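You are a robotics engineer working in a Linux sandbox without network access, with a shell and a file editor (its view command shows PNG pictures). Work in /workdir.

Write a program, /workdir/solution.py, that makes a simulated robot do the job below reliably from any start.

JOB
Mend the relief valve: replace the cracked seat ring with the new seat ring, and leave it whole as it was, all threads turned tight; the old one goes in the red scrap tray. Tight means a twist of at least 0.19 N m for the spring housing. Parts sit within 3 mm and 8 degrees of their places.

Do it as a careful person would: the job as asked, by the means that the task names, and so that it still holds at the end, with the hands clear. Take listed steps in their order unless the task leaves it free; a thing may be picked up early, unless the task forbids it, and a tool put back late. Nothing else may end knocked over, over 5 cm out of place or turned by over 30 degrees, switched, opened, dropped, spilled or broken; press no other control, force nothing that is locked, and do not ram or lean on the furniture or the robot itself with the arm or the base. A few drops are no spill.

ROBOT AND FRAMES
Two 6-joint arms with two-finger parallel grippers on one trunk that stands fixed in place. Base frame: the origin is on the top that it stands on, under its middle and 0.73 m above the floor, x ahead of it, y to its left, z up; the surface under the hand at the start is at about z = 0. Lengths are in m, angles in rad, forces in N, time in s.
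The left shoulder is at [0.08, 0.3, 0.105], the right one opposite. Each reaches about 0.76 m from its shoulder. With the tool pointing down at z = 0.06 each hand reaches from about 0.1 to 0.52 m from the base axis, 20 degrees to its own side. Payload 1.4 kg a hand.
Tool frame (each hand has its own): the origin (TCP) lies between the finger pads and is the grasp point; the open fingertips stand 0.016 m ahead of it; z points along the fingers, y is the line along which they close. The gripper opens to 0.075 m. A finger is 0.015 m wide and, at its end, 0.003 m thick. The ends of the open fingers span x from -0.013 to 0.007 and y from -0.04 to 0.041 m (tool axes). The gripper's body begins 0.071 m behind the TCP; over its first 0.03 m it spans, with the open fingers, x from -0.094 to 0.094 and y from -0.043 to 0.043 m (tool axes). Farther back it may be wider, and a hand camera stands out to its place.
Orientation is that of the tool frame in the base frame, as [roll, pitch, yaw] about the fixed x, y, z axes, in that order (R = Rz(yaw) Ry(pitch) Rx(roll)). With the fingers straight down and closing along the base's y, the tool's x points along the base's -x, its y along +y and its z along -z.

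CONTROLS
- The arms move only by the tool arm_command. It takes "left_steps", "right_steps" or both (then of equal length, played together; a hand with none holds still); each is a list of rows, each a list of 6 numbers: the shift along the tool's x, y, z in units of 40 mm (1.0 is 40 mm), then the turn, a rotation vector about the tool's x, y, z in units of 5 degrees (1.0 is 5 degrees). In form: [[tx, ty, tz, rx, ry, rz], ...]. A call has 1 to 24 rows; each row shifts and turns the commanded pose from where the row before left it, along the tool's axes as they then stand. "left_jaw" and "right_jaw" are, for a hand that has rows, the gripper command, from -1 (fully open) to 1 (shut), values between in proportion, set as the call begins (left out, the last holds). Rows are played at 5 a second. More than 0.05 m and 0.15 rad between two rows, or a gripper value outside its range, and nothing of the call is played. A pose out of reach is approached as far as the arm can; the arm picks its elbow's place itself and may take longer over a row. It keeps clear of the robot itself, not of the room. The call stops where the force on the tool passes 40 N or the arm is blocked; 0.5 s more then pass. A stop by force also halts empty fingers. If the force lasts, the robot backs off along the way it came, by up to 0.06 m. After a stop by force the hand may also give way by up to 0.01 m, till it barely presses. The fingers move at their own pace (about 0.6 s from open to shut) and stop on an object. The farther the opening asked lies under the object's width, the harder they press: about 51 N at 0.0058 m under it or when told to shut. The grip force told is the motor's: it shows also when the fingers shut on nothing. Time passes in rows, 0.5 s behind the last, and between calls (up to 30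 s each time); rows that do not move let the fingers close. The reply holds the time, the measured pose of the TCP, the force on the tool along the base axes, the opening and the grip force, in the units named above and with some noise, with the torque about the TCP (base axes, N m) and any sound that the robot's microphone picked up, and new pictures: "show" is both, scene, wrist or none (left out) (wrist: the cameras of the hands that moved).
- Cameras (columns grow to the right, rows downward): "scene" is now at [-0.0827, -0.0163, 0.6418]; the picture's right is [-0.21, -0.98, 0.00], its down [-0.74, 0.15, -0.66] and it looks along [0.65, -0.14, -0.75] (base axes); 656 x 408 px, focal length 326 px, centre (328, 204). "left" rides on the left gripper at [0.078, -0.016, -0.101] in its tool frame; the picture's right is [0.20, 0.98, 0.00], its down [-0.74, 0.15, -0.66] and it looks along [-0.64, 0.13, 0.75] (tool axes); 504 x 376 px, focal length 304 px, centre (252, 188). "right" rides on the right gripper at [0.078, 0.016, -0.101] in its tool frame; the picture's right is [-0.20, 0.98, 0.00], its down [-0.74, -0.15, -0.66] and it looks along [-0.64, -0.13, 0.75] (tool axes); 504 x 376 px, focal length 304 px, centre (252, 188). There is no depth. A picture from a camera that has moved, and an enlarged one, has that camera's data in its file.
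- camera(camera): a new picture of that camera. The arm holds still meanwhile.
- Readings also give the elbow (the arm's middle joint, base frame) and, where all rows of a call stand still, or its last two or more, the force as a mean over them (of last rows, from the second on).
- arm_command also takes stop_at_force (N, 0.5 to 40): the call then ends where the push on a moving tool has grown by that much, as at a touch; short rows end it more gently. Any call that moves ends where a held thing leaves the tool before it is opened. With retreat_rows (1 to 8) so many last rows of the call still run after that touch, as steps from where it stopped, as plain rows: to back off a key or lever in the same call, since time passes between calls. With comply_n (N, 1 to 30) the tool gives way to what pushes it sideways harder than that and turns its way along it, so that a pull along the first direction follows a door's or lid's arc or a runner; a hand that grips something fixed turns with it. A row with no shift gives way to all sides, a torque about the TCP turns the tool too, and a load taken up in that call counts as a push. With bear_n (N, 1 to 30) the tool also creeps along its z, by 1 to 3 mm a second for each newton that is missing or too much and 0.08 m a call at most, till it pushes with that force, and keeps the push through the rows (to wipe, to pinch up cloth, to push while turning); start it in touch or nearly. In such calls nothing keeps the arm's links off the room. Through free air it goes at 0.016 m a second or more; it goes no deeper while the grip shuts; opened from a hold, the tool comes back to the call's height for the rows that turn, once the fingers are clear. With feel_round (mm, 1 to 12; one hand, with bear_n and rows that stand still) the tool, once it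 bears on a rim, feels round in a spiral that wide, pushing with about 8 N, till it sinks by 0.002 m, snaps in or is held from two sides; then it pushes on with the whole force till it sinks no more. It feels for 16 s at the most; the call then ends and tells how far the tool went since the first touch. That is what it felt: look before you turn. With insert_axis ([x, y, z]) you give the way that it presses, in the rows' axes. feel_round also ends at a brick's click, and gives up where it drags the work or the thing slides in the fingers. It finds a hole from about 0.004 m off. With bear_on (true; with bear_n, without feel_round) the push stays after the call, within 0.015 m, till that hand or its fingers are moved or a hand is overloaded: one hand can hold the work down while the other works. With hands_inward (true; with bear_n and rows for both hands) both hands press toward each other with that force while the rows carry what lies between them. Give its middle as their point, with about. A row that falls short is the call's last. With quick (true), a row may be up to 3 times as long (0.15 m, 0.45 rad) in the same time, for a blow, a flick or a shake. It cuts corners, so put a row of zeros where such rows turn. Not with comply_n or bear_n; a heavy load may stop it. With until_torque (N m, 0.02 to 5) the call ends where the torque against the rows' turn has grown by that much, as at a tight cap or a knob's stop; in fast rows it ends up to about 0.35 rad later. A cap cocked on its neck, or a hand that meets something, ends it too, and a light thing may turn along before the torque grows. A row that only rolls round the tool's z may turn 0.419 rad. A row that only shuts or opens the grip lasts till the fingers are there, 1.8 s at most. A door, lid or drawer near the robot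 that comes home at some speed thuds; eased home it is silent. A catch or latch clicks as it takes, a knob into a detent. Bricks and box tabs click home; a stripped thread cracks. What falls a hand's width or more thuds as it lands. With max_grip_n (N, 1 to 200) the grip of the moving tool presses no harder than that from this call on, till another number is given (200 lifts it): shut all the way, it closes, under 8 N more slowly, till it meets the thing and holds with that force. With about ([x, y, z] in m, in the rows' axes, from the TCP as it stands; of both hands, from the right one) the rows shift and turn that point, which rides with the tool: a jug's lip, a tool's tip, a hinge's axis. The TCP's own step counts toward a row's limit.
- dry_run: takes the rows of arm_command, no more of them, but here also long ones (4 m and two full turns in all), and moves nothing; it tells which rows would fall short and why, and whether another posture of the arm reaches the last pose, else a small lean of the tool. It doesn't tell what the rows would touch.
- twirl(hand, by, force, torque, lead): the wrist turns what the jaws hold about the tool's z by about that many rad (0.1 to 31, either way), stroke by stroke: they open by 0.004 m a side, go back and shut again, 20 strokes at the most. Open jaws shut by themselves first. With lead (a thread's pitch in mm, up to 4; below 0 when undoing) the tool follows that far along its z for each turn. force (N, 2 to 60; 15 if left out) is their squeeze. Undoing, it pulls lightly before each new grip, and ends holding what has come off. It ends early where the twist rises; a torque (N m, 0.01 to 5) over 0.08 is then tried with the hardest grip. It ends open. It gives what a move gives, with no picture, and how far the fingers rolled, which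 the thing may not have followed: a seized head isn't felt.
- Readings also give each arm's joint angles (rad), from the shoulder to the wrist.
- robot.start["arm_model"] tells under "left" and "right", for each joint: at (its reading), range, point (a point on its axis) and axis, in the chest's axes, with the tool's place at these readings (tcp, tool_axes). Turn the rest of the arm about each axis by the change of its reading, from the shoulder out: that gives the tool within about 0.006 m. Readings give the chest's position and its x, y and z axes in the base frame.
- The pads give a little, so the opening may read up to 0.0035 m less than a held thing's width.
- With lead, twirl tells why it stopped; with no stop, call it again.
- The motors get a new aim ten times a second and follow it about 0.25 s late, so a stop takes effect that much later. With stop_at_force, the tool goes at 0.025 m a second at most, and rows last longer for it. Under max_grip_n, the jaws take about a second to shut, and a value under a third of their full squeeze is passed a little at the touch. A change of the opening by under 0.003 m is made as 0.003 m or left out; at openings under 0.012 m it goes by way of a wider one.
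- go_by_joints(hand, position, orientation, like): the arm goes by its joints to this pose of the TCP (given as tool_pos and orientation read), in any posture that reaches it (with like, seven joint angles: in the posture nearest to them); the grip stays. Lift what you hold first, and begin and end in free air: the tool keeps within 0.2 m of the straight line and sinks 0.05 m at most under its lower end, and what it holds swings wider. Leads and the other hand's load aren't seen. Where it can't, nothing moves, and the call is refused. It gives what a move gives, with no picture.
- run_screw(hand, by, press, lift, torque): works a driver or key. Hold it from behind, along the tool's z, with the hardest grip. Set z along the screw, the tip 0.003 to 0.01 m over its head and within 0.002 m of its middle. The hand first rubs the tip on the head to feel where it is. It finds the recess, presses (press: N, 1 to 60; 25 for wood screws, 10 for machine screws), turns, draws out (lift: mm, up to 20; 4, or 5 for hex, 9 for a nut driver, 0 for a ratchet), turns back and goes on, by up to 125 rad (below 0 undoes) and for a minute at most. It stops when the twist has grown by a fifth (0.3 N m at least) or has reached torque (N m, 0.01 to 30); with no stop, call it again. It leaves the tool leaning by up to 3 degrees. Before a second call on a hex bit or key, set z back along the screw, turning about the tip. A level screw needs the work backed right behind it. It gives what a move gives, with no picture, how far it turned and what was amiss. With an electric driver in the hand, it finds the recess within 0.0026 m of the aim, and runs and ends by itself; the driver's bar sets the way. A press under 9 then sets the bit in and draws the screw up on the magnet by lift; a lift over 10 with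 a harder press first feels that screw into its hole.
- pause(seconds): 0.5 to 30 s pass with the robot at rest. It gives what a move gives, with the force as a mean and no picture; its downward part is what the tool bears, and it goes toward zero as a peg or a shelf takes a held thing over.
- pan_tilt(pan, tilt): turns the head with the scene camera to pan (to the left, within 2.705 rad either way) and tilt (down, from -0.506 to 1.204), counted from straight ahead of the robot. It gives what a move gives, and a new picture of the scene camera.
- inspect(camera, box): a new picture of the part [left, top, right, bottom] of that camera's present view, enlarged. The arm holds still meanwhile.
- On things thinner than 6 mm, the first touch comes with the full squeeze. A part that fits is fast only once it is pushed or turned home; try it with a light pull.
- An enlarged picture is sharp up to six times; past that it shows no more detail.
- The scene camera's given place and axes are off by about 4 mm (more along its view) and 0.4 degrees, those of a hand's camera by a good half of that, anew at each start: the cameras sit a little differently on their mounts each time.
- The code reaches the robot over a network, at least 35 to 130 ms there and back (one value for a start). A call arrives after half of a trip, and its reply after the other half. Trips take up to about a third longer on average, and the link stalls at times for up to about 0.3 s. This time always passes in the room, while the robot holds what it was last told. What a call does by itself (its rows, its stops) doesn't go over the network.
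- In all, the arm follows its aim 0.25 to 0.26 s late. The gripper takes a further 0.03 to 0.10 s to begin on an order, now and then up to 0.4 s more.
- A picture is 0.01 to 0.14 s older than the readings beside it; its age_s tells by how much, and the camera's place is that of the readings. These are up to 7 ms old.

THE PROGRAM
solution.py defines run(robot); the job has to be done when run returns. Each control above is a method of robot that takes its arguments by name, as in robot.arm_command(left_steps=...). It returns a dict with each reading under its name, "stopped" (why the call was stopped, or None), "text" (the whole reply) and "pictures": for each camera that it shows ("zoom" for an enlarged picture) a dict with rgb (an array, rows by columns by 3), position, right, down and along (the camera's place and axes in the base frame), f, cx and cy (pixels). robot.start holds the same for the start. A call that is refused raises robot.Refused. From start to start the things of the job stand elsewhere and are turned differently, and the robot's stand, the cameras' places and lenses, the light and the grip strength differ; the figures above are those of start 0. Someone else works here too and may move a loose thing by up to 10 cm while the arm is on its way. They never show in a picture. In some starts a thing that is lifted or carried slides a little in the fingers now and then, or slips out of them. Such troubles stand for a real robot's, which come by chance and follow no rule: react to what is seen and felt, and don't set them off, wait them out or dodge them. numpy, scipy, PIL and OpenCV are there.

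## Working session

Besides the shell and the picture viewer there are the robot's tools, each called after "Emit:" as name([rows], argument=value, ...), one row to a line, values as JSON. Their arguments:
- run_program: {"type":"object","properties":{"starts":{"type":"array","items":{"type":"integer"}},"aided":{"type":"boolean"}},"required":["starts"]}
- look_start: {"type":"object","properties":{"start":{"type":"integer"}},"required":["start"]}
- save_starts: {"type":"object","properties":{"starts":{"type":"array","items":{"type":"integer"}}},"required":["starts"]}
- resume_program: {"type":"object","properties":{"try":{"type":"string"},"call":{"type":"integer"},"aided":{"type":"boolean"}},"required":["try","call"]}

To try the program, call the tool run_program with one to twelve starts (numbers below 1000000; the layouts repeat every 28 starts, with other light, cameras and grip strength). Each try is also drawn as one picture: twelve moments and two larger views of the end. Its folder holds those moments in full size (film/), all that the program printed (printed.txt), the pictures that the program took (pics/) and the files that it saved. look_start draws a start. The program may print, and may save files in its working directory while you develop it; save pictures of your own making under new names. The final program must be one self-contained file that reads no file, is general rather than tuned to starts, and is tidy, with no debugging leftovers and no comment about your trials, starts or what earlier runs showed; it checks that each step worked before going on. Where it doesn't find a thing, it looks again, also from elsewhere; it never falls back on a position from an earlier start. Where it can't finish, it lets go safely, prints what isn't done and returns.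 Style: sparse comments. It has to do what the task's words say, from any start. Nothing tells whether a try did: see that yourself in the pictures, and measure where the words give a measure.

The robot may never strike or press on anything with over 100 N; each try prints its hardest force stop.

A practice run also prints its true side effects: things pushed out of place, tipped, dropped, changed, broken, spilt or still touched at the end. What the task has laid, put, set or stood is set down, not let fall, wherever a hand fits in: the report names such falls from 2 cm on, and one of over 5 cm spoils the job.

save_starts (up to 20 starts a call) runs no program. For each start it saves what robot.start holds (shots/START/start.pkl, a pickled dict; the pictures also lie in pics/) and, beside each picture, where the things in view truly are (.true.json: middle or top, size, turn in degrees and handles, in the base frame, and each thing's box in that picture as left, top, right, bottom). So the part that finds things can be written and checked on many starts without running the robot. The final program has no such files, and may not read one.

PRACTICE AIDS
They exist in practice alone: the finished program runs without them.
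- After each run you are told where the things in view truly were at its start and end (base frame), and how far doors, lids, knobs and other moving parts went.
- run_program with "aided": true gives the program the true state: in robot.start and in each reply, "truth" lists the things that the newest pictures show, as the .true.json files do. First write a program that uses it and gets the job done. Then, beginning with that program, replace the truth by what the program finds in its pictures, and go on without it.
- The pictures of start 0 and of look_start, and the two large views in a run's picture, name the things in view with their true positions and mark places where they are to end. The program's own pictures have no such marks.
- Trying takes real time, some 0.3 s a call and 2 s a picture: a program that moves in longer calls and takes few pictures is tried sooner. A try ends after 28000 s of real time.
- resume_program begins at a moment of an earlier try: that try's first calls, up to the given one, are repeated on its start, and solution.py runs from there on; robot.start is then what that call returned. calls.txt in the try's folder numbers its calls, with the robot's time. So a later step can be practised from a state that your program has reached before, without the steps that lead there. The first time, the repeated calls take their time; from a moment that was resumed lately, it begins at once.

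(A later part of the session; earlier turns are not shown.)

Emit:
run_program(starts=[265,286,255,283,235,308,309,310,311,314,315,316])

```text
start 265: the program ran to its end; ended at 576 s after 335 calls; force stops 0; side effects: none; picture: runs/059_start265/film.png
truly, at the start (base frame, m): new seat ring middle [0.236, 0.069, 0.006], turned 152.0 degrees; spring housing middle [0.33, -0.02, 0.097], turned -90.0 degrees; scrap top [0.272, -0.191, 0.004], turned -73.0 degrees; small parts board middle [0.34, 0.2, 0.015], turned -90.0 degrees; red scrap tray middle [0.272, -0.191, 0.018], turned -73.0 degrees; hex key set middle [0.54, 0.4, 0.014], turned -80.0 degrees; spring clamp middle [0.369, 0.5, 0.012], turned -20.0 degrees; ear defenders middle [0.42, -0.51, 0.041], turned -78.0 degrees; relief valve leaflet middle [0.566, -0.022, 0.133], turned -102.0 degrees; air silencer middle [0.35, 0.705, 0.044], turned -90.0 degrees; wheel valve middle [0.261, 0.713, 0.045], turned -98.0 degrees
truly, at the end (base frame, m): spring housing middle [0.33, -0.02, 0.097], turned -95.0 degrees; cracked seat ring middle [0.273, -0.192, 0.01], turned -107.0 degrees; scrap top [0.272, -0.191, 0.004], turned -73.0 degrees; small parts board middle [0.34, 0.2, 0.015], turned -90.0 degrees; ear defenders middle [0.42, -0.51, 0.041], turned -78.0 degrees; red scrap tray middle [0.272, -0.191, 0.018], turned -73.0 degrees; spring clamp middle [0.369, 0.5, 0.012], turned -20.0 degrees; hex key set middle [0.54, 0.4, 0.014], turned -80.0 degrees; relief valve leaflet middle [0.566, -0.022, 0.133], turned -102.0 degrees

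start 286: the program ran to its end; ended at 600 s after 364 calls; force stops 0; side effects: none; picture: runs/059_start286/film.png
truly, at the start (base frame, m): new seat ring middle [0.227, 0.238, 0.006], turned -133.0 degrees; spring housing middle [0.33, 0.18, 0.097], turned -90.0 degrees; scrap top [0.343, -0.117, 0.004], turned -64.0 degrees; ear defenders middle [0.42, -0.31, 0.041], turned -78.0 degrees; small parts board middle [0.34, 0.4, 0.015], turned -90.0 degrees; red scrap tray middle [0.343, -0.117, 0.018], turned -64.0 degrees; relief valve leaflet middle [0.592, 0.071, 0.133], turned -99.0 degrees; hex key set middle [0.54, 0.6, 0.014], turned -80.0 degrees; spring clamp middle [0.369, 0.7, 0.012], turned -20.0 degrees
truly, at the end (base frame, m): valve poppet middle [0.33, 0.181, 0.101], turned -90.0 degrees; spring plate middle [0.33, 0.181, 0.086], turned -90.0 degrees; spring housing middle [0.33, 0.18, 0.097], turned -90.0 degrees; cracked seat ring middle [0.344, -0.111, 0.01], turned -124.0 degrees; scrap top [0.343, -0.117, 0.004], turned -64.0 degrees; ear defenders middle [0.42, -0.31, 0.041], turned -78.0 degrees; small parts board middle [0.34, 0.4, 0.015], turned -90.0 degrees; red scrap tray middle [0.343, -0.117, 0.018], turned -64.0 degrees; spring clamp middle [0.369, 0.7, 0.012], turned -20.0 degrees; hex key set middle [0.54, 0.6, 0.014], turned -80.0 degrees

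start 255: the program ran to its end; ended at 696 s after 450 calls; force stops 0; side effects: none; picture: runs/059_start255/film.png
truly, at the start (base frame, m): new seat ring middle [0.262, 0.027, 0.006], turned 68.0 degrees; spring housing middle [0.33, 0.18, 0.097], turned -90.0 degrees; scrap top [0.372, -0.132, 0.004], turned -67.0 degrees; ear defenders middle [0.42, -0.31, 0.041], turned -78.0 degrees; small parts board middle [0.34, 0.4, 0.015], turned -90.0 degrees; red scrap tray middle [0.372, -0.132, 0.018], turned -67.0 degrees; relief valve leaflet middle [0.604, 0.085, 0.133], turned -85.0 degrees; hex key set middle [0.54, 0.6, 0.014], turned -80.0 degrees
truly, at the end (base frame, m): valve poppet middle [0.331, 0.18, 0.101], turned -88.0 degrees; spring housing middle [0.33, 0.18, 0.097], turned 89.0 degrees; cracked seat ring middle [0.388, -0.166, 0.01], turned -119.0 degrees; scrap top [0.386, -0.17, 0.004], turned -79.0 degrees; ear defenders middle [0.42, -0.31, 0.041], turned -78.0 degrees; small parts board middle [0.34, 0.4, 0.015], turned -90.0 degrees; red scrap tray middle [0.386, -0.17, 0.018], turned -79.0 degrees; spring clamp middle [0.369, 0.7, 0.012], turned -20.0 degrees; hex key set middle [0.54, 0.6, 0.014], turned -80.0 degrees

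start 283: the program ran to its end; ended at 578 s after 337 calls; force stops 0; side effects: none; picture: runs/059_start283/film.png
truly, at the start (base frame, m): new seat ring middle [0.262, 0.027, 0.006], turned 68.0 degrees; spring housing middle [0.33, 0.18, 0.097], turned -90.0 degrees; scrap top [0.372, -0.132, 0.004], turned -67.0 degrees; ear defenders middle [0.42, -0.31, 0.041], turned -78.0 degrees; small parts board middle [0.34, 0.4, 0.015], turned -90.0 degrees; red scrap tray middle [0.372, -0.132, 0.018], turned -67.0 degrees; relief valve leaflet middle [0.604, 0.085, 0.133], turned -85.0 degrees; hex key set middle [0.54, 0.6, 0.014], turned -80.0 degrees; spring clamp middle [0.369, 0.7, 0.012], turned -20.0 degrees
truly, at the end (base frame, m): valve poppet middle [0.331, 0.18, 0.101], turned -89.0 degrees; spring plate middle [0.33, 0.18, 0.086], turned -89.0 degrees; spring housing middle [0.33, 0.18, 0.097], turned -90.0 degrees; cracked seat ring middle [0.375, -0.132, 0.01], turned -120.0 degrees; scrap top [0.373, -0.133, 0.004], turned -67.0 degrees; ear defenders middle [0.42, -0.31, 0.041], turned -78.0 degrees; small parts board middle [0.34, 0.4, 0.015], turned -90.0 degrees; red scrap tray middle [0.373, -0.133, 0.018], turned -67.0 degrees; spring clamp middle [0.369, 0.7, 0.012], turned -20.0 degrees; hex key set middle [0.54, 0.6, 0.014], turned -80.0 degrees

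start 235: the program ran to its end; ended at 602 s after 337 calls; force stops 0; side effects: none; picture: runs/059_start235/film.png
truly, at the start (base frame, m): new seat ring middle [0.412, -0.104, 0.006], turned -84.0 degrees; spring housing middle [0.33, -0.02, 0.097], turned -90.0 degrees; scrap top [0.161, 0.004, 0.004], turned -60.0 degrees; small parts board middle [0.34, 0.2, 0.015], turned -90.0 degrees; hex key set middle [0.54, 0.4, 0.014], turned -80.0 degrees; spring clamp middle [0.369, 0.5, 0.012], turned -20.0 degrees; ear defenders middle [0.42, -0.51, 0.041], turned -78.0 degrees; relief valve leaflet middle [0.593, -0.146, 0.133], turned -93.0 degrees; red scrap tray middle [0.161, 0.004, 0.018], turned -60.0 degrees
truly, at the end (base frame, m): spring housing middle [0.33, -0.02, 0.097], turned -90.0 degrees; cracked seat ring middle [0.163, 0.002, 0.01], turned -64.0 degrees; scrap top [0.161, 0.004, 0.004], turned -60.0 degrees; small parts board middle [0.34, 0.2, 0.015], turned -90.0 degrees; ear defenders middle [0.42, -0.51, 0.041], turned -78.0 degrees; spring clamp middle [0.369, 0.5, 0.012], turned -20.0 degrees; hex key set middle [0.54, 0.4, 0.014], turned -80.0 degrees; relief valve leaflet middle [0.593, -0.146, 0.133], turned -93.0 degrees; red scrap tray middle [0.161, 0.004, 0.018], turned -60.0 degrees

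start 308: the program ran to its end; ended at 580 s after 331 calls; force stops 0; side effects: none; picture: runs/059_start308/film.png
truly, at the start (base frame, m): spring housing middle [0.33, -0.02, 0.097], turned -90.0 degrees; scrap top [0.259, -0.209, 0.004], turned -99.0 degrees; small parts board middle [0.34, 0.2, 0.015], turned -90.0 degrees; red scrap tray middle [0.259, -0.209, 0.018], turned -99.0 degrees; hex key set middle [0.54, 0.4, 0.014], turned -80.0 degrees; spring clamp middle [0.369, 0.5, 0.012], turned -20.0 degrees; ear defenders middle [0.42, -0.51, 0.041], turned -78.0 degrees; relief valve leaflet middle [0.572, -0.092, 0.133], turned -87.0 degrees
truly, at the end (base frame, m): spring housing middle [0.33, -0.02, 0.097], turned -91.0 degrees; cracked seat ring middle [0.264, -0.214, 0.01], turned -113.0 degrees; scrap top [0.262, -0.216, 0.004], turned -99.0 degrees; small parts board middle [0.34, 0.2, 0.015], turned -90.0 degrees; ear defenders middle [0.42, -0.51, 0.041], turned -78.0 degrees; red scrap tray middle [0.262, -0.216, 0.018], turned -99.0 degrees; spring clamp middle [0.369, 0.5, 0.012], turned -20.0 degrees; hex key set middle [0.54, 0.4, 0.014], turned -80.0 degrees; relief valve leaflet middle [0.572, -0.092, 0.133], turned -87.0 degrees

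start 309: the program ran to its end; ended at 602 s after 360 calls; force stops 0; side effects: none; picture: runs/059_start309/film.png
truly, at the start (base frame, m): new seat ring middle [0.235, 0.106, 0.006], turned 126.0 degrees; spring housing middle [0.33, 0.18, 0.097], turned -90.0 degrees; scrap top [0.329, -0.14, 0.004], turned -97.0 degrees; ear defenders middle [0.42, -0.31, 0.041], turned -78.0 degrees; small parts board middle [0.34, 0.4, 0.015], turned -90.0 degrees; red scrap tray middle [0.329, -0.14, 0.018], turned -97.0 degrees; relief valve leaflet middle [0.56, 0.105, 0.133], turned -101.0 degrees; hex key set middle [0.54, 0.6, 0.014], turned -80.0 degrees; spring clamp middle [0.369, 0.7, 0.012], turned -20.0 degrees
truly, at the end (base frame, m): spring housing middle [0.33, 0.18, 0.097], turned -90.0 degrees; cracked seat ring middle [0.338, -0.141, 0.01], turned -125.0 degrees; scrap top [0.331, -0.142, 0.004], turned -97.0 degrees; ear defenders middle [0.42, -0.31, 0.041], turned -78.0 degrees; small parts board middle [0.34, 0.4, 0.015], turned -90.0 degrees; red scrap tray middle [0.331, -0.142, 0.018], turned -97.0 degrees; spring clamp middle [0.369, 0.7, 0.012], turned -20.0 degrees; hex key set middle [0.54, 0.6, 0.014], turned -80.0 degrees; relief valve leaflet middle [0.56, 0.105, 0.133], turned -101.0 degrees

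start 310: the program ran to its end; ended at 599 s after 326 calls; force stops 0; side effects: none; picture: runs/059_start310/film.png
truly, at the start (base frame, m): new seat ring middle [0.237, -0.038, 0.006], turned -57.0 degrees; spring housing middle [0.33, -0.02, 0.097], turned -90.0 degrees; scrap top [0.356, -0.222, 0.004], turned -104.0 degrees; red scrap tray middle [0.356, -0.222, 0.018], turned -104.0 degrees; small parts board middle [0.34, 0.2, 0.015], turned -90.0 degrees; hex key set middle [0.54, 0.4, 0.014], turned -80.0 degrees; spring clamp middle [0.369, 0.5, 0.012], turned -20.0 degrees; ear defenders middle [0.42, -0.51, 0.041], turned -78.0 degrees; relief valve leaflet middle [0.592, -0.131, 0.133], turned -91.0 degrees; air silencer middle [0.35, 0.705, 0.044], turned -90.0 degrees; wheel valve middle [0.261, 0.713, 0.045], turned -98.0 degrees
truly, at the end (base frame, m): spring housing middle [0.33, -0.02, 0.097], turned -90.0 degrees; cracked seat ring middle [0.358, -0.221, 0.01], turned -121.0 degrees; scrap top [0.356, -0.222, 0.004], turned -104.0 degrees; red scrap tray middle [0.356, -0.222, 0.018], turned -104.0 degrees; small parts board middle [0.34, 0.2, 0.015], turned -90.0 degrees; ear defenders middle [0.42, -0.51, 0.041], turned -78.0 degrees; spring clamp middle [0.369, 0.5, 0.012], turned -20.0 degrees; hex key set middle [0.54, 0.4, 0.014], turned -80.0 degrees; relief valve leaflet middle [0.592, -0.131, 0.133], turned -91.0 degrees

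start 311: the program ran to its end; ended at 596 s after 359 calls; force stops 0; side effects: none; picture: runs/059_start311/film.png
truly, at the start (base frame, m): new seat ring middle [0.262, 0.027, 0.006], turned 68.0 degrees; spring housing middle [0.33, 0.18, 0.097], turned -90.0 degrees; scrap top [0.372, -0.132, 0.004], turned -67.0 degrees; ear defenders middle [0.42, -0.31, 0.041], turned -78.0 degrees; small parts board middle [0.34, 0.4, 0.015], turned -90.0 degrees; red scrap tray middle [0.372, -0.132, 0.018], turned -67.0 degrees; relief valve leaflet middle [0.604, 0.085, 0.133], turned -85.0 degrees; hex key set middle [0.54, 0.6, 0.014], turned -80.0 degrees; spring clamp middle [0.369, 0.7, 0.012], turned -20.0 degrees
truly, at the end (base frame, m): valve poppet middle [0.331, 0.181, 0.101], turned -88.0 degrees; spring plate middle [0.33, 0.18, 0.086], turned -89.0 degrees; spring housing middle [0.33, 0.18, 0.097], turned -90.0 degrees; cracked seat ring middle [0.374, -0.13, 0.01], turned -122.0 degrees; scrap top [0.374, -0.134, 0.004], turned -67.0 degrees; ear defenders middle [0.42, -0.31, 0.041], turned -78.0 degrees; small parts board middle [0.34, 0.4, 0.015], turned -90.0 degrees; red scrap tray middle [0.374, -0.134, 0.018], turned -67.0 degrees; spring clamp middle [0.369, 0.7, 0.012], turned -20.0 degrees; hex key set middle [0.54, 0.6, 0.014], turned -80.0 degrees

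start 314: the program ran to its end; ended at 20 s after 20 calls; force stops 0; side effects: none; picture: runs/059_start314/film.png
truly, at the start (base frame, m): new seat ring middle [0.227, 0.238, 0.006], turned -133.0 degrees; spring housing middle [0.33, 0.18, 0.097], turned -90.0 degrees; scrap top [0.343, -0.117, 0.004], turned -64.0 degrees; ear defenders middle [0.42, -0.31, 0.041], turned -78.0 degrees; small parts board middle [0.34, 0.4, 0.015], turned -90.0 degrees; red scrap tray middle [0.343, -0.117, 0.018], turned -64.0 degrees; relief valve leaflet middle [0.592, 0.071, 0.133], turned -99.0 degrees; hex key set middle [0.54, 0.6, 0.014], turned -80.0 degrees; spring clamp middle [0.369, 0.7, 0.012], turned -20.0 degrees
truly, at the end (base frame, m): new seat ring middle [0.227, 0.238, 0.006], turned -133.0 degrees; spring housing middle [0.33, 0.18, 0.097], turned -90.0 degrees; scrap top [0.343, -0.117, 0.004], turned -64.0 degrees; ear defenders middle [0.42, -0.31, 0.041], turned -78.0 degrees; small parts board middle [0.34, 0.4, 0.015], turned -90.0 degrees; red scrap tray middle [0.343, -0.117, 0.018], turned -64.0 degrees; relief valve leaflet middle [0.592, 0.071, 0.133], turned -99.0 degrees; hex key set middle [0.54, 0.6, 0.014], turned -80.0 degrees; spring clamp middle [0.369, 0.7, 0.012], turned -20.0 degrees
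motion.Trouble: the valve is not in sight

start 315: the program ran to its end; ended at 622 s after 369 calls; force stops 0; side effects: none; picture: runs/059_start315/film.png
truly, at the start (base frame, m): new seat ring middle [0.325, -0.016, 0.006], turned 150.0 degrees; spring housing middle [0.33, 0.18, 0.097], turned -90.0 degrees; scrap top [0.283, -0.127, 0.004], turned -95.0 degrees; ear defenders middle [0.42, -0.31, 0.041], turned -78.0 degrees; small parts board middle [0.34, 0.4, 0.015], turned -90.0 degrees; red scrap tray middle [0.283, -0.127, 0.018], turned -95.0 degrees; relief valve leaflet middle [0.581, 0.047, 0.133], turned -80.0 degrees; hex key set middle [0.54, 0.6, 0.014], turned -80.0 degrees; spring clamp middle [0.369, 0.7, 0.012], turned -20.0 degrees
truly, at the end (base frame, m): spring housing middle [0.33, 0.18, 0.097], turned -89.0 degrees; cracked seat ring middle [0.282, -0.122, 0.01], turned -130.0 degrees; scrap top [0.283, -0.127, 0.004], turned -95.0 degrees; ear defenders middle [0.42, -0.31, 0.041], turned -78.0 degrees; small parts board middle [0.34, 0.4, 0.015], turned -90.0 degrees; red scrap tray middle [0.283, -0.127, 0.018], turned -95.0 degrees; spring clamp middle [0.369, 0.7, 0.012], turned -20.0 degrees; hex key set middle [0.54, 0.6, 0.014], turned -80.0 degrees; relief valve leaflet middle [0.581, 0.047, 0.133], turned -80.0 degrees

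start 316: the program ran to its end; ended at 661 s after 377 calls; force stops 0; side effects: none; picture: runs/059_start316/film.png
truly, at the start (base frame, m): new seat ring middle [0.424, 0.066, 0.006], turned 86.0 degrees; spring housing middle [0.33, -0.02, 0.097], turned -90.0 degrees; scrap top [0.373, -0.186, 0.004], turned 0.0 degrees; small parts board middle [0.34, 0.2, 0.015], turned -90.0 degrees; red scrap tray middle [0.373, -0.186, 0.018], turned 0.0 degrees; hex key set middle [0.54, 0.4, 0.014], turned -80.0 degrees; spring clamp middle [0.369, 0.5, 0.012], turned -20.0 degrees; ear defenders middle [0.42, -0.51, 0.041], turned -78.0 degrees; relief valve leaflet middle [0.573, 0.107, 0.133], turned -90.0 degrees; air silencer middle [0.35, 0.705, 0.044], turned -90.0 degrees; wheel valve middle [0.261, 0.713, 0.045], turned -98.0 degrees
truly, at the end (base frame, m): spring housing middle [0.33, -0.02, 0.097], turned -92.0 degrees; cracked seat ring middle [0.373, -0.187, 0.01], turned -116.0 degrees; scrap top [0.373, -0.186, 0.004], turned 0.0 degrees; small parts board middle [0.34, 0.2, 0.015], turned -90.0 degrees; ear defenders middle [0.42, -0.51, 0.041], turned -78.0 degrees; red scrap tray middle [0.373, -0.186, 0.018], turned 0.0 degrees; spring clamp middle [0.369, 0.5, 0.012], turned -20.0 degrees; hex key set middle [0.54, 0.4, 0.014], turned -80.0 degrees; relief valve leaflet middle [0.573, 0.107, 0.133], turned -90.0 degrees
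```

```bash
cd /workdir && ls && wc -l motion.py vision.py job.py harness.py && cat runs/059_start314/log.txt | head -50; ls runs/059_start314 runs/059_start314/pics
```

```text
__pycache__
ba.py
brief.sh
build.py
crop.py
dev.py
ed.py
ends.py
final.py
fitset.py
harness.py
hset.pkl
job.py
kin.py
mkset.py
mont.py
mot.py
motion.py
old
ov.py
pics
plot.py
qstat.py
resid.py
runs
rz.py
shots
side.py
slips.py
solution.py
solution_harness.py
start0
sumup.sh
t_b.py
t_bias.py
t_bias2.py
t_bias3.py
t_h.py
t_hid.py
t_l.py
t_lab.py
t_lab2.py
t_lab3.py
t_ly.py
t_ly2.py
t_plan.py
t_plan2.py
t_rc.py
t_reach.py
t_right.py
tight.py
tmp
vd.py
vision.py
vt.py
  239 motion.py
  408 vision.py
  869 job.py
  120 harness.py
 1636 total
[0 0] == prepare
[2 1]   fit001 find_valve sup 0.63 [ 0.   0.3  0.   0.   0.  33.3]
[4 1]   fit002 find_valve sup 0.68 [28.  12.3  0.   0.   0.  37.3]
[7 6]   fit003 find_valve sup 0.66 [ 1.  -0.4  0.   0.   0.  33.7]
[8 6]   fit004 find_valve sup 0.68 [31.   7.5  0.   0.   0.  35.4]
[12 12]   fit005 find_valve sup 0.61 [ 1.2  0.4  0.   0.   0.  26.3]
[13 12]   fit006 find_valve sup 0.66 [29.1 12.3  0.   0.   0.  13. ]
[17 17]   fit007 find_valve sup 0.67 [-0.2 -0.8  0.   0.   0.  35.2]
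[19 17]   fit008 find_valve sup 0.64 [27.8 11.2  0.   0.   0.  23.5]
[20 17] Traceback (most recent call last):
  File "/workdir/harness.py", line 105, in main
    try: getattr(J,st)()
         ~~~~~~~~~~~~~^^
  File "/workdir/job.py", line 296, in prepare
    self.find_valve()
    ~~~~~~~~~~~~~~~^^
  File "/workdir/job.py", line 94, in find_valve
    raise Trouble("the valve is not in sight")
motion.Trouble: the valve is not in sight

[20 17] left offsets [0. 0. 0. 0. 0. 0.] shift [0. 0. 0.]
[20 17] right offsets [0. 0. 0. 0. 0. 0.] shift [0. 0. 0.]
[20 17] end
runs/059_start314:
calls.txt
film
film.png
log.txt
mot.pkl
ov
pics
printed.txt
solution.py

runs/059_start314/pics:
000_left.json
000_left.png
000_right.json
000_right.png
000_scene.json
000_scene.png
001_scene.json
001_scene.png
002_zoom.json
002_zoom.png
003_zoom.json
003_zoom.png
004_zoom.json
004_zoom.png
005_zoom.json
005_zoom.png
006_scene.json
006_scene.png
007_zoom.json
007_zoom.png
008_zoom.json
008_zoom.png
009_zoom.json
009_zoom.png
010_zoom.json
010_zoom.png
011_scene.json
011_scene.png
012_zoom.json
012_zoom.png
013_zoom.json
013_zoom.png
014_zoom.json
014_zoom.png
015_zoom.json
015_zoom.png
016_scene.json
016_scene.png
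017_zoom.json
017_zoom.png
018_zoom.json
018_zoom.png
019_zoom.json
019_zoom.png
020_zoom.json
020_zoom.png
```

```bash
cd /workdir && cat vision.py
```

```text
from motion import *

ANY, MAT, BRASS, RED, WHITE, DARK, BLUE = range(7)
CUES = np.array([[0, 0, 0], [-1, 1, 0], [0.3, 0.3, -0.7], [0.8, -0.8, 0], [0.5, -0.5, 0.6],
                 [-0.2, -0.2, -0.2], [-0.7, 0, 0.7]], np.float32)


class View:
    def __init__(self, picture):
        axes = np.column_stack([picture[k] for k in ("right", "down", "along")])
        self.pose = frame(picture["position"], Rotation.from_matrix(axes).as_matrix())
        self.f, self.centre = picture["f"], np.array([picture["cx"], picture["cy"]]) - 0.5
        self.rgb = np.asarray(picture["rgb"], np.float32)
        self.size = np.array(self.rgb.shape[1::-1])

    @property
    def eye(self):
        return self.pose[:3, 3]

    def project(self, points):
        local = (points - self.eye) @ self.pose[:3, :3]
        return self.centre + self.f * local[..., :2] / np.maximum(local[..., 2:], 1e-3)

    def hit(self, pixels, z):
        xy = (np.asarray(pixels, float) - self.centre) / self.f
        rays = np.concatenate([xy, np.ones_like(xy[..., :1])], -1) @ self.pose[:3, :3].T
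        return self.eye + rays * (z - self.eye[2]) / np.minimum(rays[..., 2:], -1e-3)

    def shows(self, pixels, margin=2):
        return ((pixels >= margin) & (pixels <= self.size - 1 - margin)).all(-1)


def hidden(points, eye, solids):
    """Which points a stack of coaxial cylinders (radius, low, high) hides from the eye."""
    out = np.zeros(len(points), bool)
    ray = eye - points
    for radius, low, high in solids:
        ends = (np.array([low + 2e-4, high - 2e-4]) - points[:, 2:]) / (ray[:, 2:] + 1e-9)
        first, last = np.clip(ends.min(1), 0, 1), np.clip(ends.max(1), 0, 1)
        nearest = np.clip(-(points[:, :2] * ray[:, :2]).sum(1) / (ray[:, :2] ** 2).sum(1), first, last)
        gap = np.linalg.norm(points[:, :2] + nearest[:, None] * ray[:, :2], axis=1)
        out |= (last > first) & (gap < radius - 2e-4)
    return out


class Shape:
    """A turned part as seen: its edges as points, tangents, inward directions and colour cues."""

    def __init__(self, solids=(), walls=(), rims=(), lines=None):
        self.solids, self.walls, self.rims, self.lines = list(solids), list(walls), list(rims), lines

    def topped(self, other, z):
        return Shape(self.solids + [(r, a + z, b + z) for r, a, b in other.solids],
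                     self.walls + [(r, a + z, b + z, cue) for r, a, b, cue in other.walls],
                     self.rims + [(r, a + z, *rest) for r, a, *rest in other.rims], self.lines)

    def either_way(self, height):
        """The shape as seen from the end that is nearer to the eye."""
        def lines(eye):
            flip, lift = (np.ones(3), 0) if eye[2] > height / 2 else (np.array([1, 1, -1]), height * UP)
            points, tangents, inward, cues = self.edges(eye * flip + lift)
            yield points * flip + lift, tangents * flip, inward * flip, cues
        return Shape(self.solids, lines=lines)

    def edges(self, eye):
        parts = list(self.lines(eye)) if self.lines else []
        facing, distance = np.arctan2(eye[1], eye[0]), np.hypot(*eye[:2])
        for radius, low, high, cue in self.walls:
            for side in (-1, 1):
                angle = facing + side * np.arccos(min(radius / distance, 1.0))
                out = np.array([np.cos(angle), np.sin(angle), 0])
                heights = np.linspace(low, high, int((high - low) / 0.0015) + 3)[1:-1, None]
                parts.append((radius * out + heights * UP, UP, -out, cue))
        for radius, z, inward, span, cue in self.rims:
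            angles = facing + np.radians(np.linspace(*span, int(radius * (span[1] - span[0]) / 0.09) + 2))
            out = np.column_stack([np.cos(angles), np.sin(angles), 0 * angles])
            parts.append((radius * out + z * UP, np.cross(UP, out), inward[0] * out + inward[1] * UP, cue))
        points, tangents, inward = (np.vstack([np.broadcast_to(p[k], p[0].shape) for p in parts]) for k in range(3))
        cues = np.concatenate([np.full(len(p[0]), p[3]) for p in parts])
        seen = ~hidden(points, eye, self.solids)
        return points[seen], tangents[seen], inward[seen], cues[seen]


def plate_outline(eye):
    half, bevel = np.array([0.045, 0.06, 0.006]) - PLATE_BEVEL, PLATE_BEVEL
    for axis in (0, 1):
        for side in (-1, 1):
            out, along = side * np.eye(3)[axis], np.eye(3)[1 - axis]
            near = eye @ out > half[axis] + bevel
            core = half[axis] * out + (0.006 + (-1 if near else 1) * half[2]) * UP
            normal = np.cross(along, eye - core)
            normal *= np.sign(normal @ (out - UP if near else out + UP)) / np.linalg.norm(normal)
            spots = np.linspace(-1, 1, 40)[:, None] * (half[1 - axis] - 0.003)
            yield core + bevel * normal + spots * along, along, normal, MAT


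PLATE_BEVEL = 0.002
NEAR, ALL, FAR = (-75, 75), (-178, 178), (95, 265)
IN, OUT, ABOVE, BELOW = (-1, 0), (1, 0), (0, 1), (0, -1)


class Outline:
    """The edges of a shape at a pose, as one view should show them."""

    def __init__(self, view, shape, pose, blockers=()):
        inverse = np.linalg.inv(pose)
        points, tangents, inward, cues = shape.edges(apply(inverse, view.eye))
        points, tangents, inward = apply(pose, points), tangents @ pose[:3, :3].T, inward @ pose[:3, :3].T
        pixels = view.project(points)
        keep = view.shows(pixels)
        for blocker in blockers:
            keep &= ~blocker(points, view.eye)
        points, tangents, inward, self.cues, self.pixels = (a[keep] for a in (points, tangents, inward, cues, pixels))
        slopes = np.stack([view.project(points + 1e-5 * e) - self.pixels for e in np.eye(3)], -1) / 1e-5
        along = np.einsum("nij,nj->ni", slopes, tangents)
        self.along = along / (np.linalg.norm(along, axis=1, keepdims=True) + 1e-9)
        across = self.along[:, ::-1] * [1, -1]
        self.across = across * np.where(np.einsum("ni,nij,nj->n", across, slopes, inward) < 0, -1, 1)[:, None]
        lever = points - pose[:3, 3]
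        self.shift, self.slide = (np.hstack([g, np.cross(lever, g)]) for g in (
            np.einsum("ni,nij->nj", d, slopes) for d in (self.across, self.along)))
        self.view = view

    def response(self, cell, reach, width):
        """Edge strength on a small grid round each point; the first axis runs across the edge."""
        rgb = cv2.GaussianBlur(self.view.rgb, (0, 0), max(0.6 * cell, 0.7))
        a, b = np.arange(-reach - 1, reach + 2) * cell, np.arange(-width, width + 1) * cell
        at = (self.pixels[:, None, None] + a[:, None, None] * self.across[:, None, None]
              + b[:, None] * self.along[:, None, None]).astype(np.float32)
        flat = at.reshape(len(at), -1, 2)
        patch = cv2.remap(rgb, flat, None, cv2.INTER_LINEAR, borderMode=cv2.BORDER_REPLICATE).reshape(*at.shape[:3], 3)
        step = (patch[:, 2:] - patch[:, :-2]) * (110 / self.view.rgb.mean())
        signed = np.maximum(np.einsum("nabc,nc->nab", step, CUES[self.cues]), 0)
        return np.where((self.cues == ANY)[:, None, None], 0.4 * np.linalg.norm(step, axis=-1), signed)


def search(view, shape, pose, spread, blockers=()):
    """Rough pose, from random trials within the spread (a matrix of twists, one a column)."""
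    rng = np.random.default_rng(0)
    for scale in (1.0, 0.35):
        outline = Outline(view, shape, pose, blockers)
        if len(outline.cues) < 12:
            break
        shift, slide = outline.shift @ spread * scale, outline.slide @ spread * scale
        cell = max(np.median(np.sqrt((shift ** 2 + slide ** 2).sum(1))) * 2.4 / 22, 0.8)
        strength = outline.response(cell, 22, 22)
        strength = strength / (strength + 12) * np.where(outline.cues == ANY, 0.4, 1.0)[:, None, None]
        index = np.arange(len(shift))[:, None]
        trials = rng.normal(size=(spread.shape[1], 4000))
        for blur, jitter in ((1.6, 0.25), (1.2, 0.15), (0.8, 0.08), (0.5, 0.04), (0.5, 0)):
            field = gaussian_filter(strength, (0, blur, 0))
            a, b = (np.clip(np.rint(g @ trials / cell).astype(int) + 22, 0, 44) for g in (shift, slide))
            score = field[index, a, b].mean(0) - 0.003 * (trials ** 2).sum(0)
            best = trials[:, np.argsort(-score)[:40]]
            trials = np.hstack([best, np.repeat(best, 40, 1) + jitter * rng.normal(size=(len(best), 1600))])
        pose = nudged(pose, spread @ best[:, 0] * scale)
    return pose


def refine(view, shape, pose, prior, spread, blockers=()):
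    """Pose fitted to the nearest edges, and the share of the outline that lies on one."""
    unspread = np.linalg.pinv(spread)
    for widths in ((2.5, 1.8), (1.5, 1.0), (1.0, 0.8, 0.8)):
        outline = Outline(view, shape, pose, blockers)
        if len(outline.cues) < 12:
            return pose, 0.0, None
        strength, shift = outline.response(1.0, 8, 1).mean(2), outline.shift @ spread
        before, peak, after = strength[:, :-2], strength[:, 1:-1], strength[:, 2:]
        spots = np.arange(-7, 8) + np.clip(0.5 * (after - before) / np.maximum(2 * peak - before - after, 1e-6), -0.5, 0.5)
        worth = (peak > before) * (peak >= after) * peak ** 2 / (peak ** 2 + 25)
        strayed = unspread @ twist(prior, pose)
        step = np.zeros(spread.shape[1])
        for width in widths:
            for _ in range(3):
                pull = worth * np.exp(-0.5 * ((spots - (shift @ step)[:, None]) / width) ** 2)
                weight = pull.sum(1) / (pull.sum(1) + 0.15)
                goal = (pull * spots).sum(1) / (pull.sum(1) + 1e-9)
                pulled = shift.T * weight / 2.0 ** 2
                step = np.linalg.solve(pulled @ shift + np.eye(len(step)), pulled @ goal - strayed)
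        pose = nudged(pose, spread @ step)
    return pose, float((pull.sum(1) > 0.2).mean()), (outline.shift.T * weight / 2.0 ** 2) @ outline.shift


def loose(shift, tilt=0.0, turn=0.0):
    sizes = np.r_[np.broadcast_to(shift, 3), tilt, tilt, turn]
    return np.diag(sizes)[:, sizes > 0]


def fit(view, shape, pose, spread, blockers=()):
    return refine(view, shape, search(view, shape, pose, spread, blockers), pose, spread, blockers)


def ring_shape(cue):
    return Shape(solids=[(0.0124, 0, 0.0115)], walls=[(0.01255, 0.001, 0.011, cue)],
                 rims=[(0.01255, 0.0007, ABOVE, NEAR, cue), (0.0123, 0.012, IN, FAR, cue),
                       (0.0072, 0.012, OUT, NEAR, ANY), (0.0066, 0.0117, OUT, FAR, ANY)])


BODY = Shape(solids=[(0.0212, 0.012, 0.049)], walls=[(0.0213, 0.040, 0.049, BRASS)], lines=plate_outline)
BOSS = BODY.topped(Shape(solids=[(0.016, 0.05, 0.062)], walls=[(0.01696, 0.052, 0.060, ANY)],
                         rims=[(0.02144, 0.04927, ABOVE, NEAR, ANY), (0.01665, 0.05, ABOVE, NEAR, ANY),
                               (0.01613, 0.062, IN, ALL, ANY)]), 0)
HOUSING = Shape(solids=[(0.0211, 0, 0.012), (0.0202, 0.012, 0.067), (0.022, 0.067, 0.087)],
                walls=[(0.0212, 0.001, 0.011, BRASS), (0.02028, 0.018, 0.029, BRASS), (0.0207, 0.032, 0.051, RED),
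                       (0.02028, 0.054, 0.061, BRASS), (0.0223, 0.069, 0.086, BRASS)],
                rims=[(0.0207, 0.0306, ABOVE, NEAR, RED), (0.0207, 0.0524, BELOW, NEAR, RED),
                      (0.020, 0.0913, IN, (115, 245), BRASS)])
TOPPLED = HOUSING.topped(Shape(rims=[(0.0213, 0.0003, ABOVE, NEAR, BRASS), (0.0213, 0.0003, IN, FAR, BRASS),
                                     (0.0200, 0.0913, BELOW, NEAR, BRASS)]), 0)
STACK = Shape(solids=[(0.0139, 0, 0.0064), (0.0128, 0.007, 0.0124), (0.011, 0.013, 0.048), (0.0128, 0.048, 0.054),
                      (0.0066, 0.054, 0.0625)],
              walls=[(0.014, 0.0005, 0.006, ANY), (0.0129, 0.0075, 0.012, BRASS), (0.0129, 0.048, 0.054, DARK),
                     (0.00675, 0.054, 0.0625, DARK)],
              rims=[(0.014, -0.0002, ABOVE, NEAR, ANY), (0.014, 0.0064, BELOW, NEAR, ANY),
                    (0.0129, 0.00704, ABOVE, NEAR, BRASS), (0.0129, 0.0124, BELOW, NEAR, ANY)])
NEW_RING, OLD_RING = ring_shape(WHITE), ring_shape(ANY)
PLATE, SHOULDER, SEAT, SEAT_TOP, THREAD_START, LABEL = 0.012, 0.05, 0.062, 0.074, 0.056, 0.0415
CLOSED = BODY.topped(HOUSING, SHOULDER)

FINGER_EDGES = np.array([[[5, 0, 15.7], [-4.8, 0, 15.2]], [[-5.5, 0, 14.8], [-13.5, 0, 6.5]],
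                         [[5.6, 3, 15.5], [5.55, 5.5, 1.8]], [[5.55, 5.5, 1.8], [3.8, 8.5, -7.1]]]) / 1000


def finger_shape(opening):
    def lines(eye):
        for side in (-1, 1):
            for k, (a, b) in enumerate((FINGER_EDGES + [0, opening / 2, 0]) * [1, side, 1]):
                yield np.linspace(a, b, 14)[1:-1], b - a, np.array([0, side if k < 2 else -side, 0]), DARK
    return Shape(lines=lines)


FINGER_HULL = np.array([[5, 0, 16], [-5, 0, 15.5], [5.6, 3, 16], [-5, 3, 15.5], [14, 3, -62], [14, 25, -62],
                        [-55, 0, -40], [-55, 0, -62], [-30, 25, -62]]) / 1000
PALM = np.array([[x, y, z] for x in (-0.05, 0.018) for y in (-0.08, 0.08) for z in (-0.09, -0.071)])


def convex_blocker(corners):
    planes = ConvexHull(corners).equations

    def blocks(points, eye):
        height, slope = points @ planes[:, :3].T + planes[:, 3], (eye - points) @ planes[:, :3].T + 1e-12
        cross = -height / slope
        return np.where(slope < 0, cross, 0).max(1) < np.where(slope > 0, cross, 1).min(1)
    return blocks


def shape_blocker(shape, pose):
    return lambda points, eye: hidden(apply(inv(pose), points), apply(inv(pose), eye), shape.solids)


def around(pose, radius, low, high):
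    return apply(pose, [[radius * np.cos(a), radius * np.sin(a), z] for a in np.arange(8) * np.pi / 4 for z in (low, high)])


def label(view, pose):
    """The print on the housing's label by degrees round its axis, as far as it shows. It repeats after half a turn."""
    middle, out = apply(pose, LABEL * UP), np.array([rot(np.radians(bearing) * UP)[:, 0] for bearing in range(360)])
    points = middle + 0.0207 * out + np.linspace(-0.007, 0.007, 15)[:, None, None] * UP
    ink = cv2.remap(view.rgb[..., 1], view.project(points).astype(np.float32), None, cv2.INTER_LINEAR)
    facing = out @ (view.eye - middle) > 0.5 * norm((view.eye - middle)[:2])
    return ((ink - ink[:, facing].mean()) * facing).reshape(15, 2, 180).sum(1)


def take(robot, camera, lens, points=None):
    """A picture, enlarged round the given points."""
    if points is None:
        return View(robot.camera(camera=camera)["pictures"][camera])
    pixels = lens.project(points)
    low, high = np.clip(pixels.min(0), 0, lens.size), np.clip(pixels.max(0), 0, lens.size)
    size = lens.size * max(((high - low) / lens.size).max(), 1 / 6)
    low = np.clip((low + high - size) / 2, 0, lens.size - size)
    high = low + size
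    return View(robot.inspect(camera=camera, box=[int(v) for v in (*low, *high)])["pictures"]["zoom"])


class Hand(Arm):
    """An arm with its camera; each sight of the valve corrects the model of the arm."""

    def __init__(self, robot, name):
        super().__init__(robot, name)
        self.lens = View(robot.start["pictures"][name])
        self.mount = self.camera = inv(self.pose) @ self.lens.pose
        self.doubt = np.diag(np.r_[[0.03] * 6, 0.005, 0.005, 0.002] ** 2)
        self.sighted, self.part, self.held = self.q, None, None

    @property
    def carried(self):
        return self.pose @ self.held

    @property
    def lean(self):
        """The lean of the tool at which the held part is upright."""
        return np.arccos(-self.held[2, 2])

    def holds(self):
        return abs(self.opening - self.part.width) < self.part.play

    def look(self, points=None):
        self.lens.pose = self.pose @ self.camera
        view = take(self.robot, self.name, self.lens, points)
        self.agree(view.pose @ inv(self.mount))
        view.pose = self.pose @ self.camera
        return view

    def fingers(self):
        hull = FINGER_HULL + [0, self.opening / 2, 0]
        return [convex_blocker(apply(self.pose, corners)) for corners in (hull, hull * [1, -1, 1], PALM)]

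    def find_fingers(self):
        reach = self.opening / 2 + 0.015
        view = self.look(apply(self.pose, [[0.008, y, z] for y in (-reach, reach) for z in (-0.015, 0.028)]))
        seen, support, _ = fit(view, finger_shape(self.opening), self.pose, loose(0.003))
        if support > 0.6:
            self.camera = inv(seen) @ view.pose
        return support > 0.6

    def slopes(self, point):
        T, J = self.forward(self.q)
        return np.vstack([np.hstack([J[:3] + np.cross(J[3:].T, point - T[:3, 3]).T, np.eye(3)]), np.pad(J[3:], ((0, 0), (0, 3)))])

    def sight(self, view, shape, pose, blockers=()):
        """Corrects the arm's model, and the view with it, from a thing whose pose is known."""
        drift = 0.002 + 0.004 * min(np.abs(self.q - self.sighted).max(), 1.0)
        doubt = self.doubt + np.diag(np.r_[[drift] * 6, [0.0005] * 3] ** 2)
        G = self.slopes(pose[:3, 3])
        seen, support, knowledge = fit(view, shape, pose, np.linalg.cholesky(G @ doubt @ G.T), [*self.fingers(), *blockers])
        if support < 0.55:
            return False
        true = pose @ inv(seen) @ self.pose
        H = self.slopes(true[:3, 3])
        for _ in range(3):
            step = doubt @ H.T @ np.linalg.solve(H @ doubt @ H.T, twist(self.pose, true))
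            self.offsets, self.shift = self.offsets + step[:6], self.shift + step[6:]
        self.doubt, self.sighted = inv(inv(doubt) + G.T @ knowledge @ G), self.q
        view.pose = self.pose @ self.camera
        return True


class Bench:
    """One view of the table, sorted by colour and laid out flat."""
    CELL, CORNER = 0.002, np.array([-0.02, -0.62])
    PLACES = np.stack(np.mgrid[:360, :700], -1) * CELL + CORNER

    def __init__(self, view):
        self.view = view
        rgb = cv2.GaussianBlur(view.rgb, (0, 0), 0.8) + 6
        green = (rgb[..., 1] > 1.07 * rgb[..., 0]) & (rgb[..., 1] > 1.04 * rgb[..., 2]) & (rgb[..., 1] > 50)
        tone = np.log(rgb / (np.median(rgb[green], 0) if green.mean() > 0.01 else rgb.mean() * np.array([0.9, 1.1, 0.92])))
        light = tone[..., 1]
        warm, cool = tone[..., 0] - light, tone[..., 2] - light
        self.mat = (np.abs(warm) < 0.075) & (np.abs(cool) < 0.09) & (light > -0.9) & (light < 0.35)
        self.red = (warm > 0.75) & (cool > -0.35)
        self.ruddy = (warm > 0.55) & (cool > -0.45)
        self.brass = (warm > 0.1) & (cool < -0.25)
        self.pale = (warm > 0.09) & (warm < 0.35) & (cool > -0.1) & (light > -0.1)
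        self.blue = cool - warm > 0.45
        self.black = (rgb.max(-1) < 0.5 * rgb.mean()) & ~self.blue
        self.brown = (warm > 0.35) & (warm < 0.8) & (cool > -0.3) & (light < -0.25)

    def flat(self, mask, z, nearer=0.0):
        toward = self.view.eye[:2] - self.PLACES
        places = self.PLACES + nearer * toward / (norm(toward, axis=-1, keepdims=True) + 1e-9)
        pixels = self.view.project(np.dstack([places, np.full(places.shape[:2], z)]))
        return cv2.remap(mask.astype(np.float32), pixels.astype(np.float32), None, cv2.INTER_LINEAR)

    def share(self, layer, inner, outer):
        n = int(outer / self.CELL)
        distance = np.hypot(*np.mgrid[-n:n + 1, -n:n + 1]) * self.CELL
        kernel = ((distance >= inner) & (distance <= outer)).astype(np.float32)
        return cv2.filter2D(layer, -1, kernel / kernel.sum())

    def peaks(self, score, least, z):
        for _ in range(4):
            best = np.unravel_index(score.argmax(), score.shape)
            if score[best] < least:
                return
            yield frame([*self.PLACES[best], z])
            score = score * (norm(self.PLACES - self.PLACES[best], axis=-1) > 0.03)

    def housings(self, z):
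        foot, top = (self.flat(self.brass, z + height) for height in (0.008, 0.088))
        cap = np.maximum(self.share(top, 0.008, 0.02) - self.share(top, 0.028, 0.04), 0)
        label = self.share(self.flat(self.ruddy, z + LABEL, 0.02), 0, 0.008)
        return self.peaks(self.share(foot, 0, 0.014) * cap * (0.3 + label), 0.03, z)

    def labels(self):
        red, brass = self.flat(self.ruddy, 0.035), self.flat(self.brass, 0.035)
        between = self.share(brass, 0.016, 0.034) - self.share(brass, 0.06, 0.07)
        return self.peaks(self.share(red, 0, 0.012) * np.clip(between, 0, 0.4), 0.03, 0)

    def rings(self, colour, ground, z=0.0, within=True):
        ring, ground = self.flat(colour, z + 0.009), self.flat(ground, z + 0.006)
        score = self.share(ring, 0.006, 0.013) - self.share(ring, 0.02, 0.026)
        return self.peaks(score * self.share(ground, 0.02, 0.03) * within, 0.1, z)

    def springs(self):
        return self.peaks(self.share(self.flat(self.blue, 0.035), 0, 0.014), 0.3, 0.005)

    def tray(self):
        red = self.flat(self.red, 0.035) * self.flat(self.red, 0.002)
        evidence = red - np.maximum(self.flat(self.mat, 0.035), self.flat(self.mat, 0.002))
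        grid, best = np.stack(np.mgrid[-42:43, -42:43], -1) * self.CELL, (0.25, None)
        for yaw in np.arange(18) * np.pi / 18:
            kernel = (np.abs(grid @ rot(yaw * UP)[:2, :2]) < [0.065, 0.05]).all(-1).astype(np.float32)
            score = cv2.filter2D(evidence, -1, kernel / kernel.sum())
            if score.max() > best[0]:
                best = score.max(), frame([*self.PLACES[score > score.max() - 0.005].mean(0), 0], rot(yaw * UP))
        return best[1]
```

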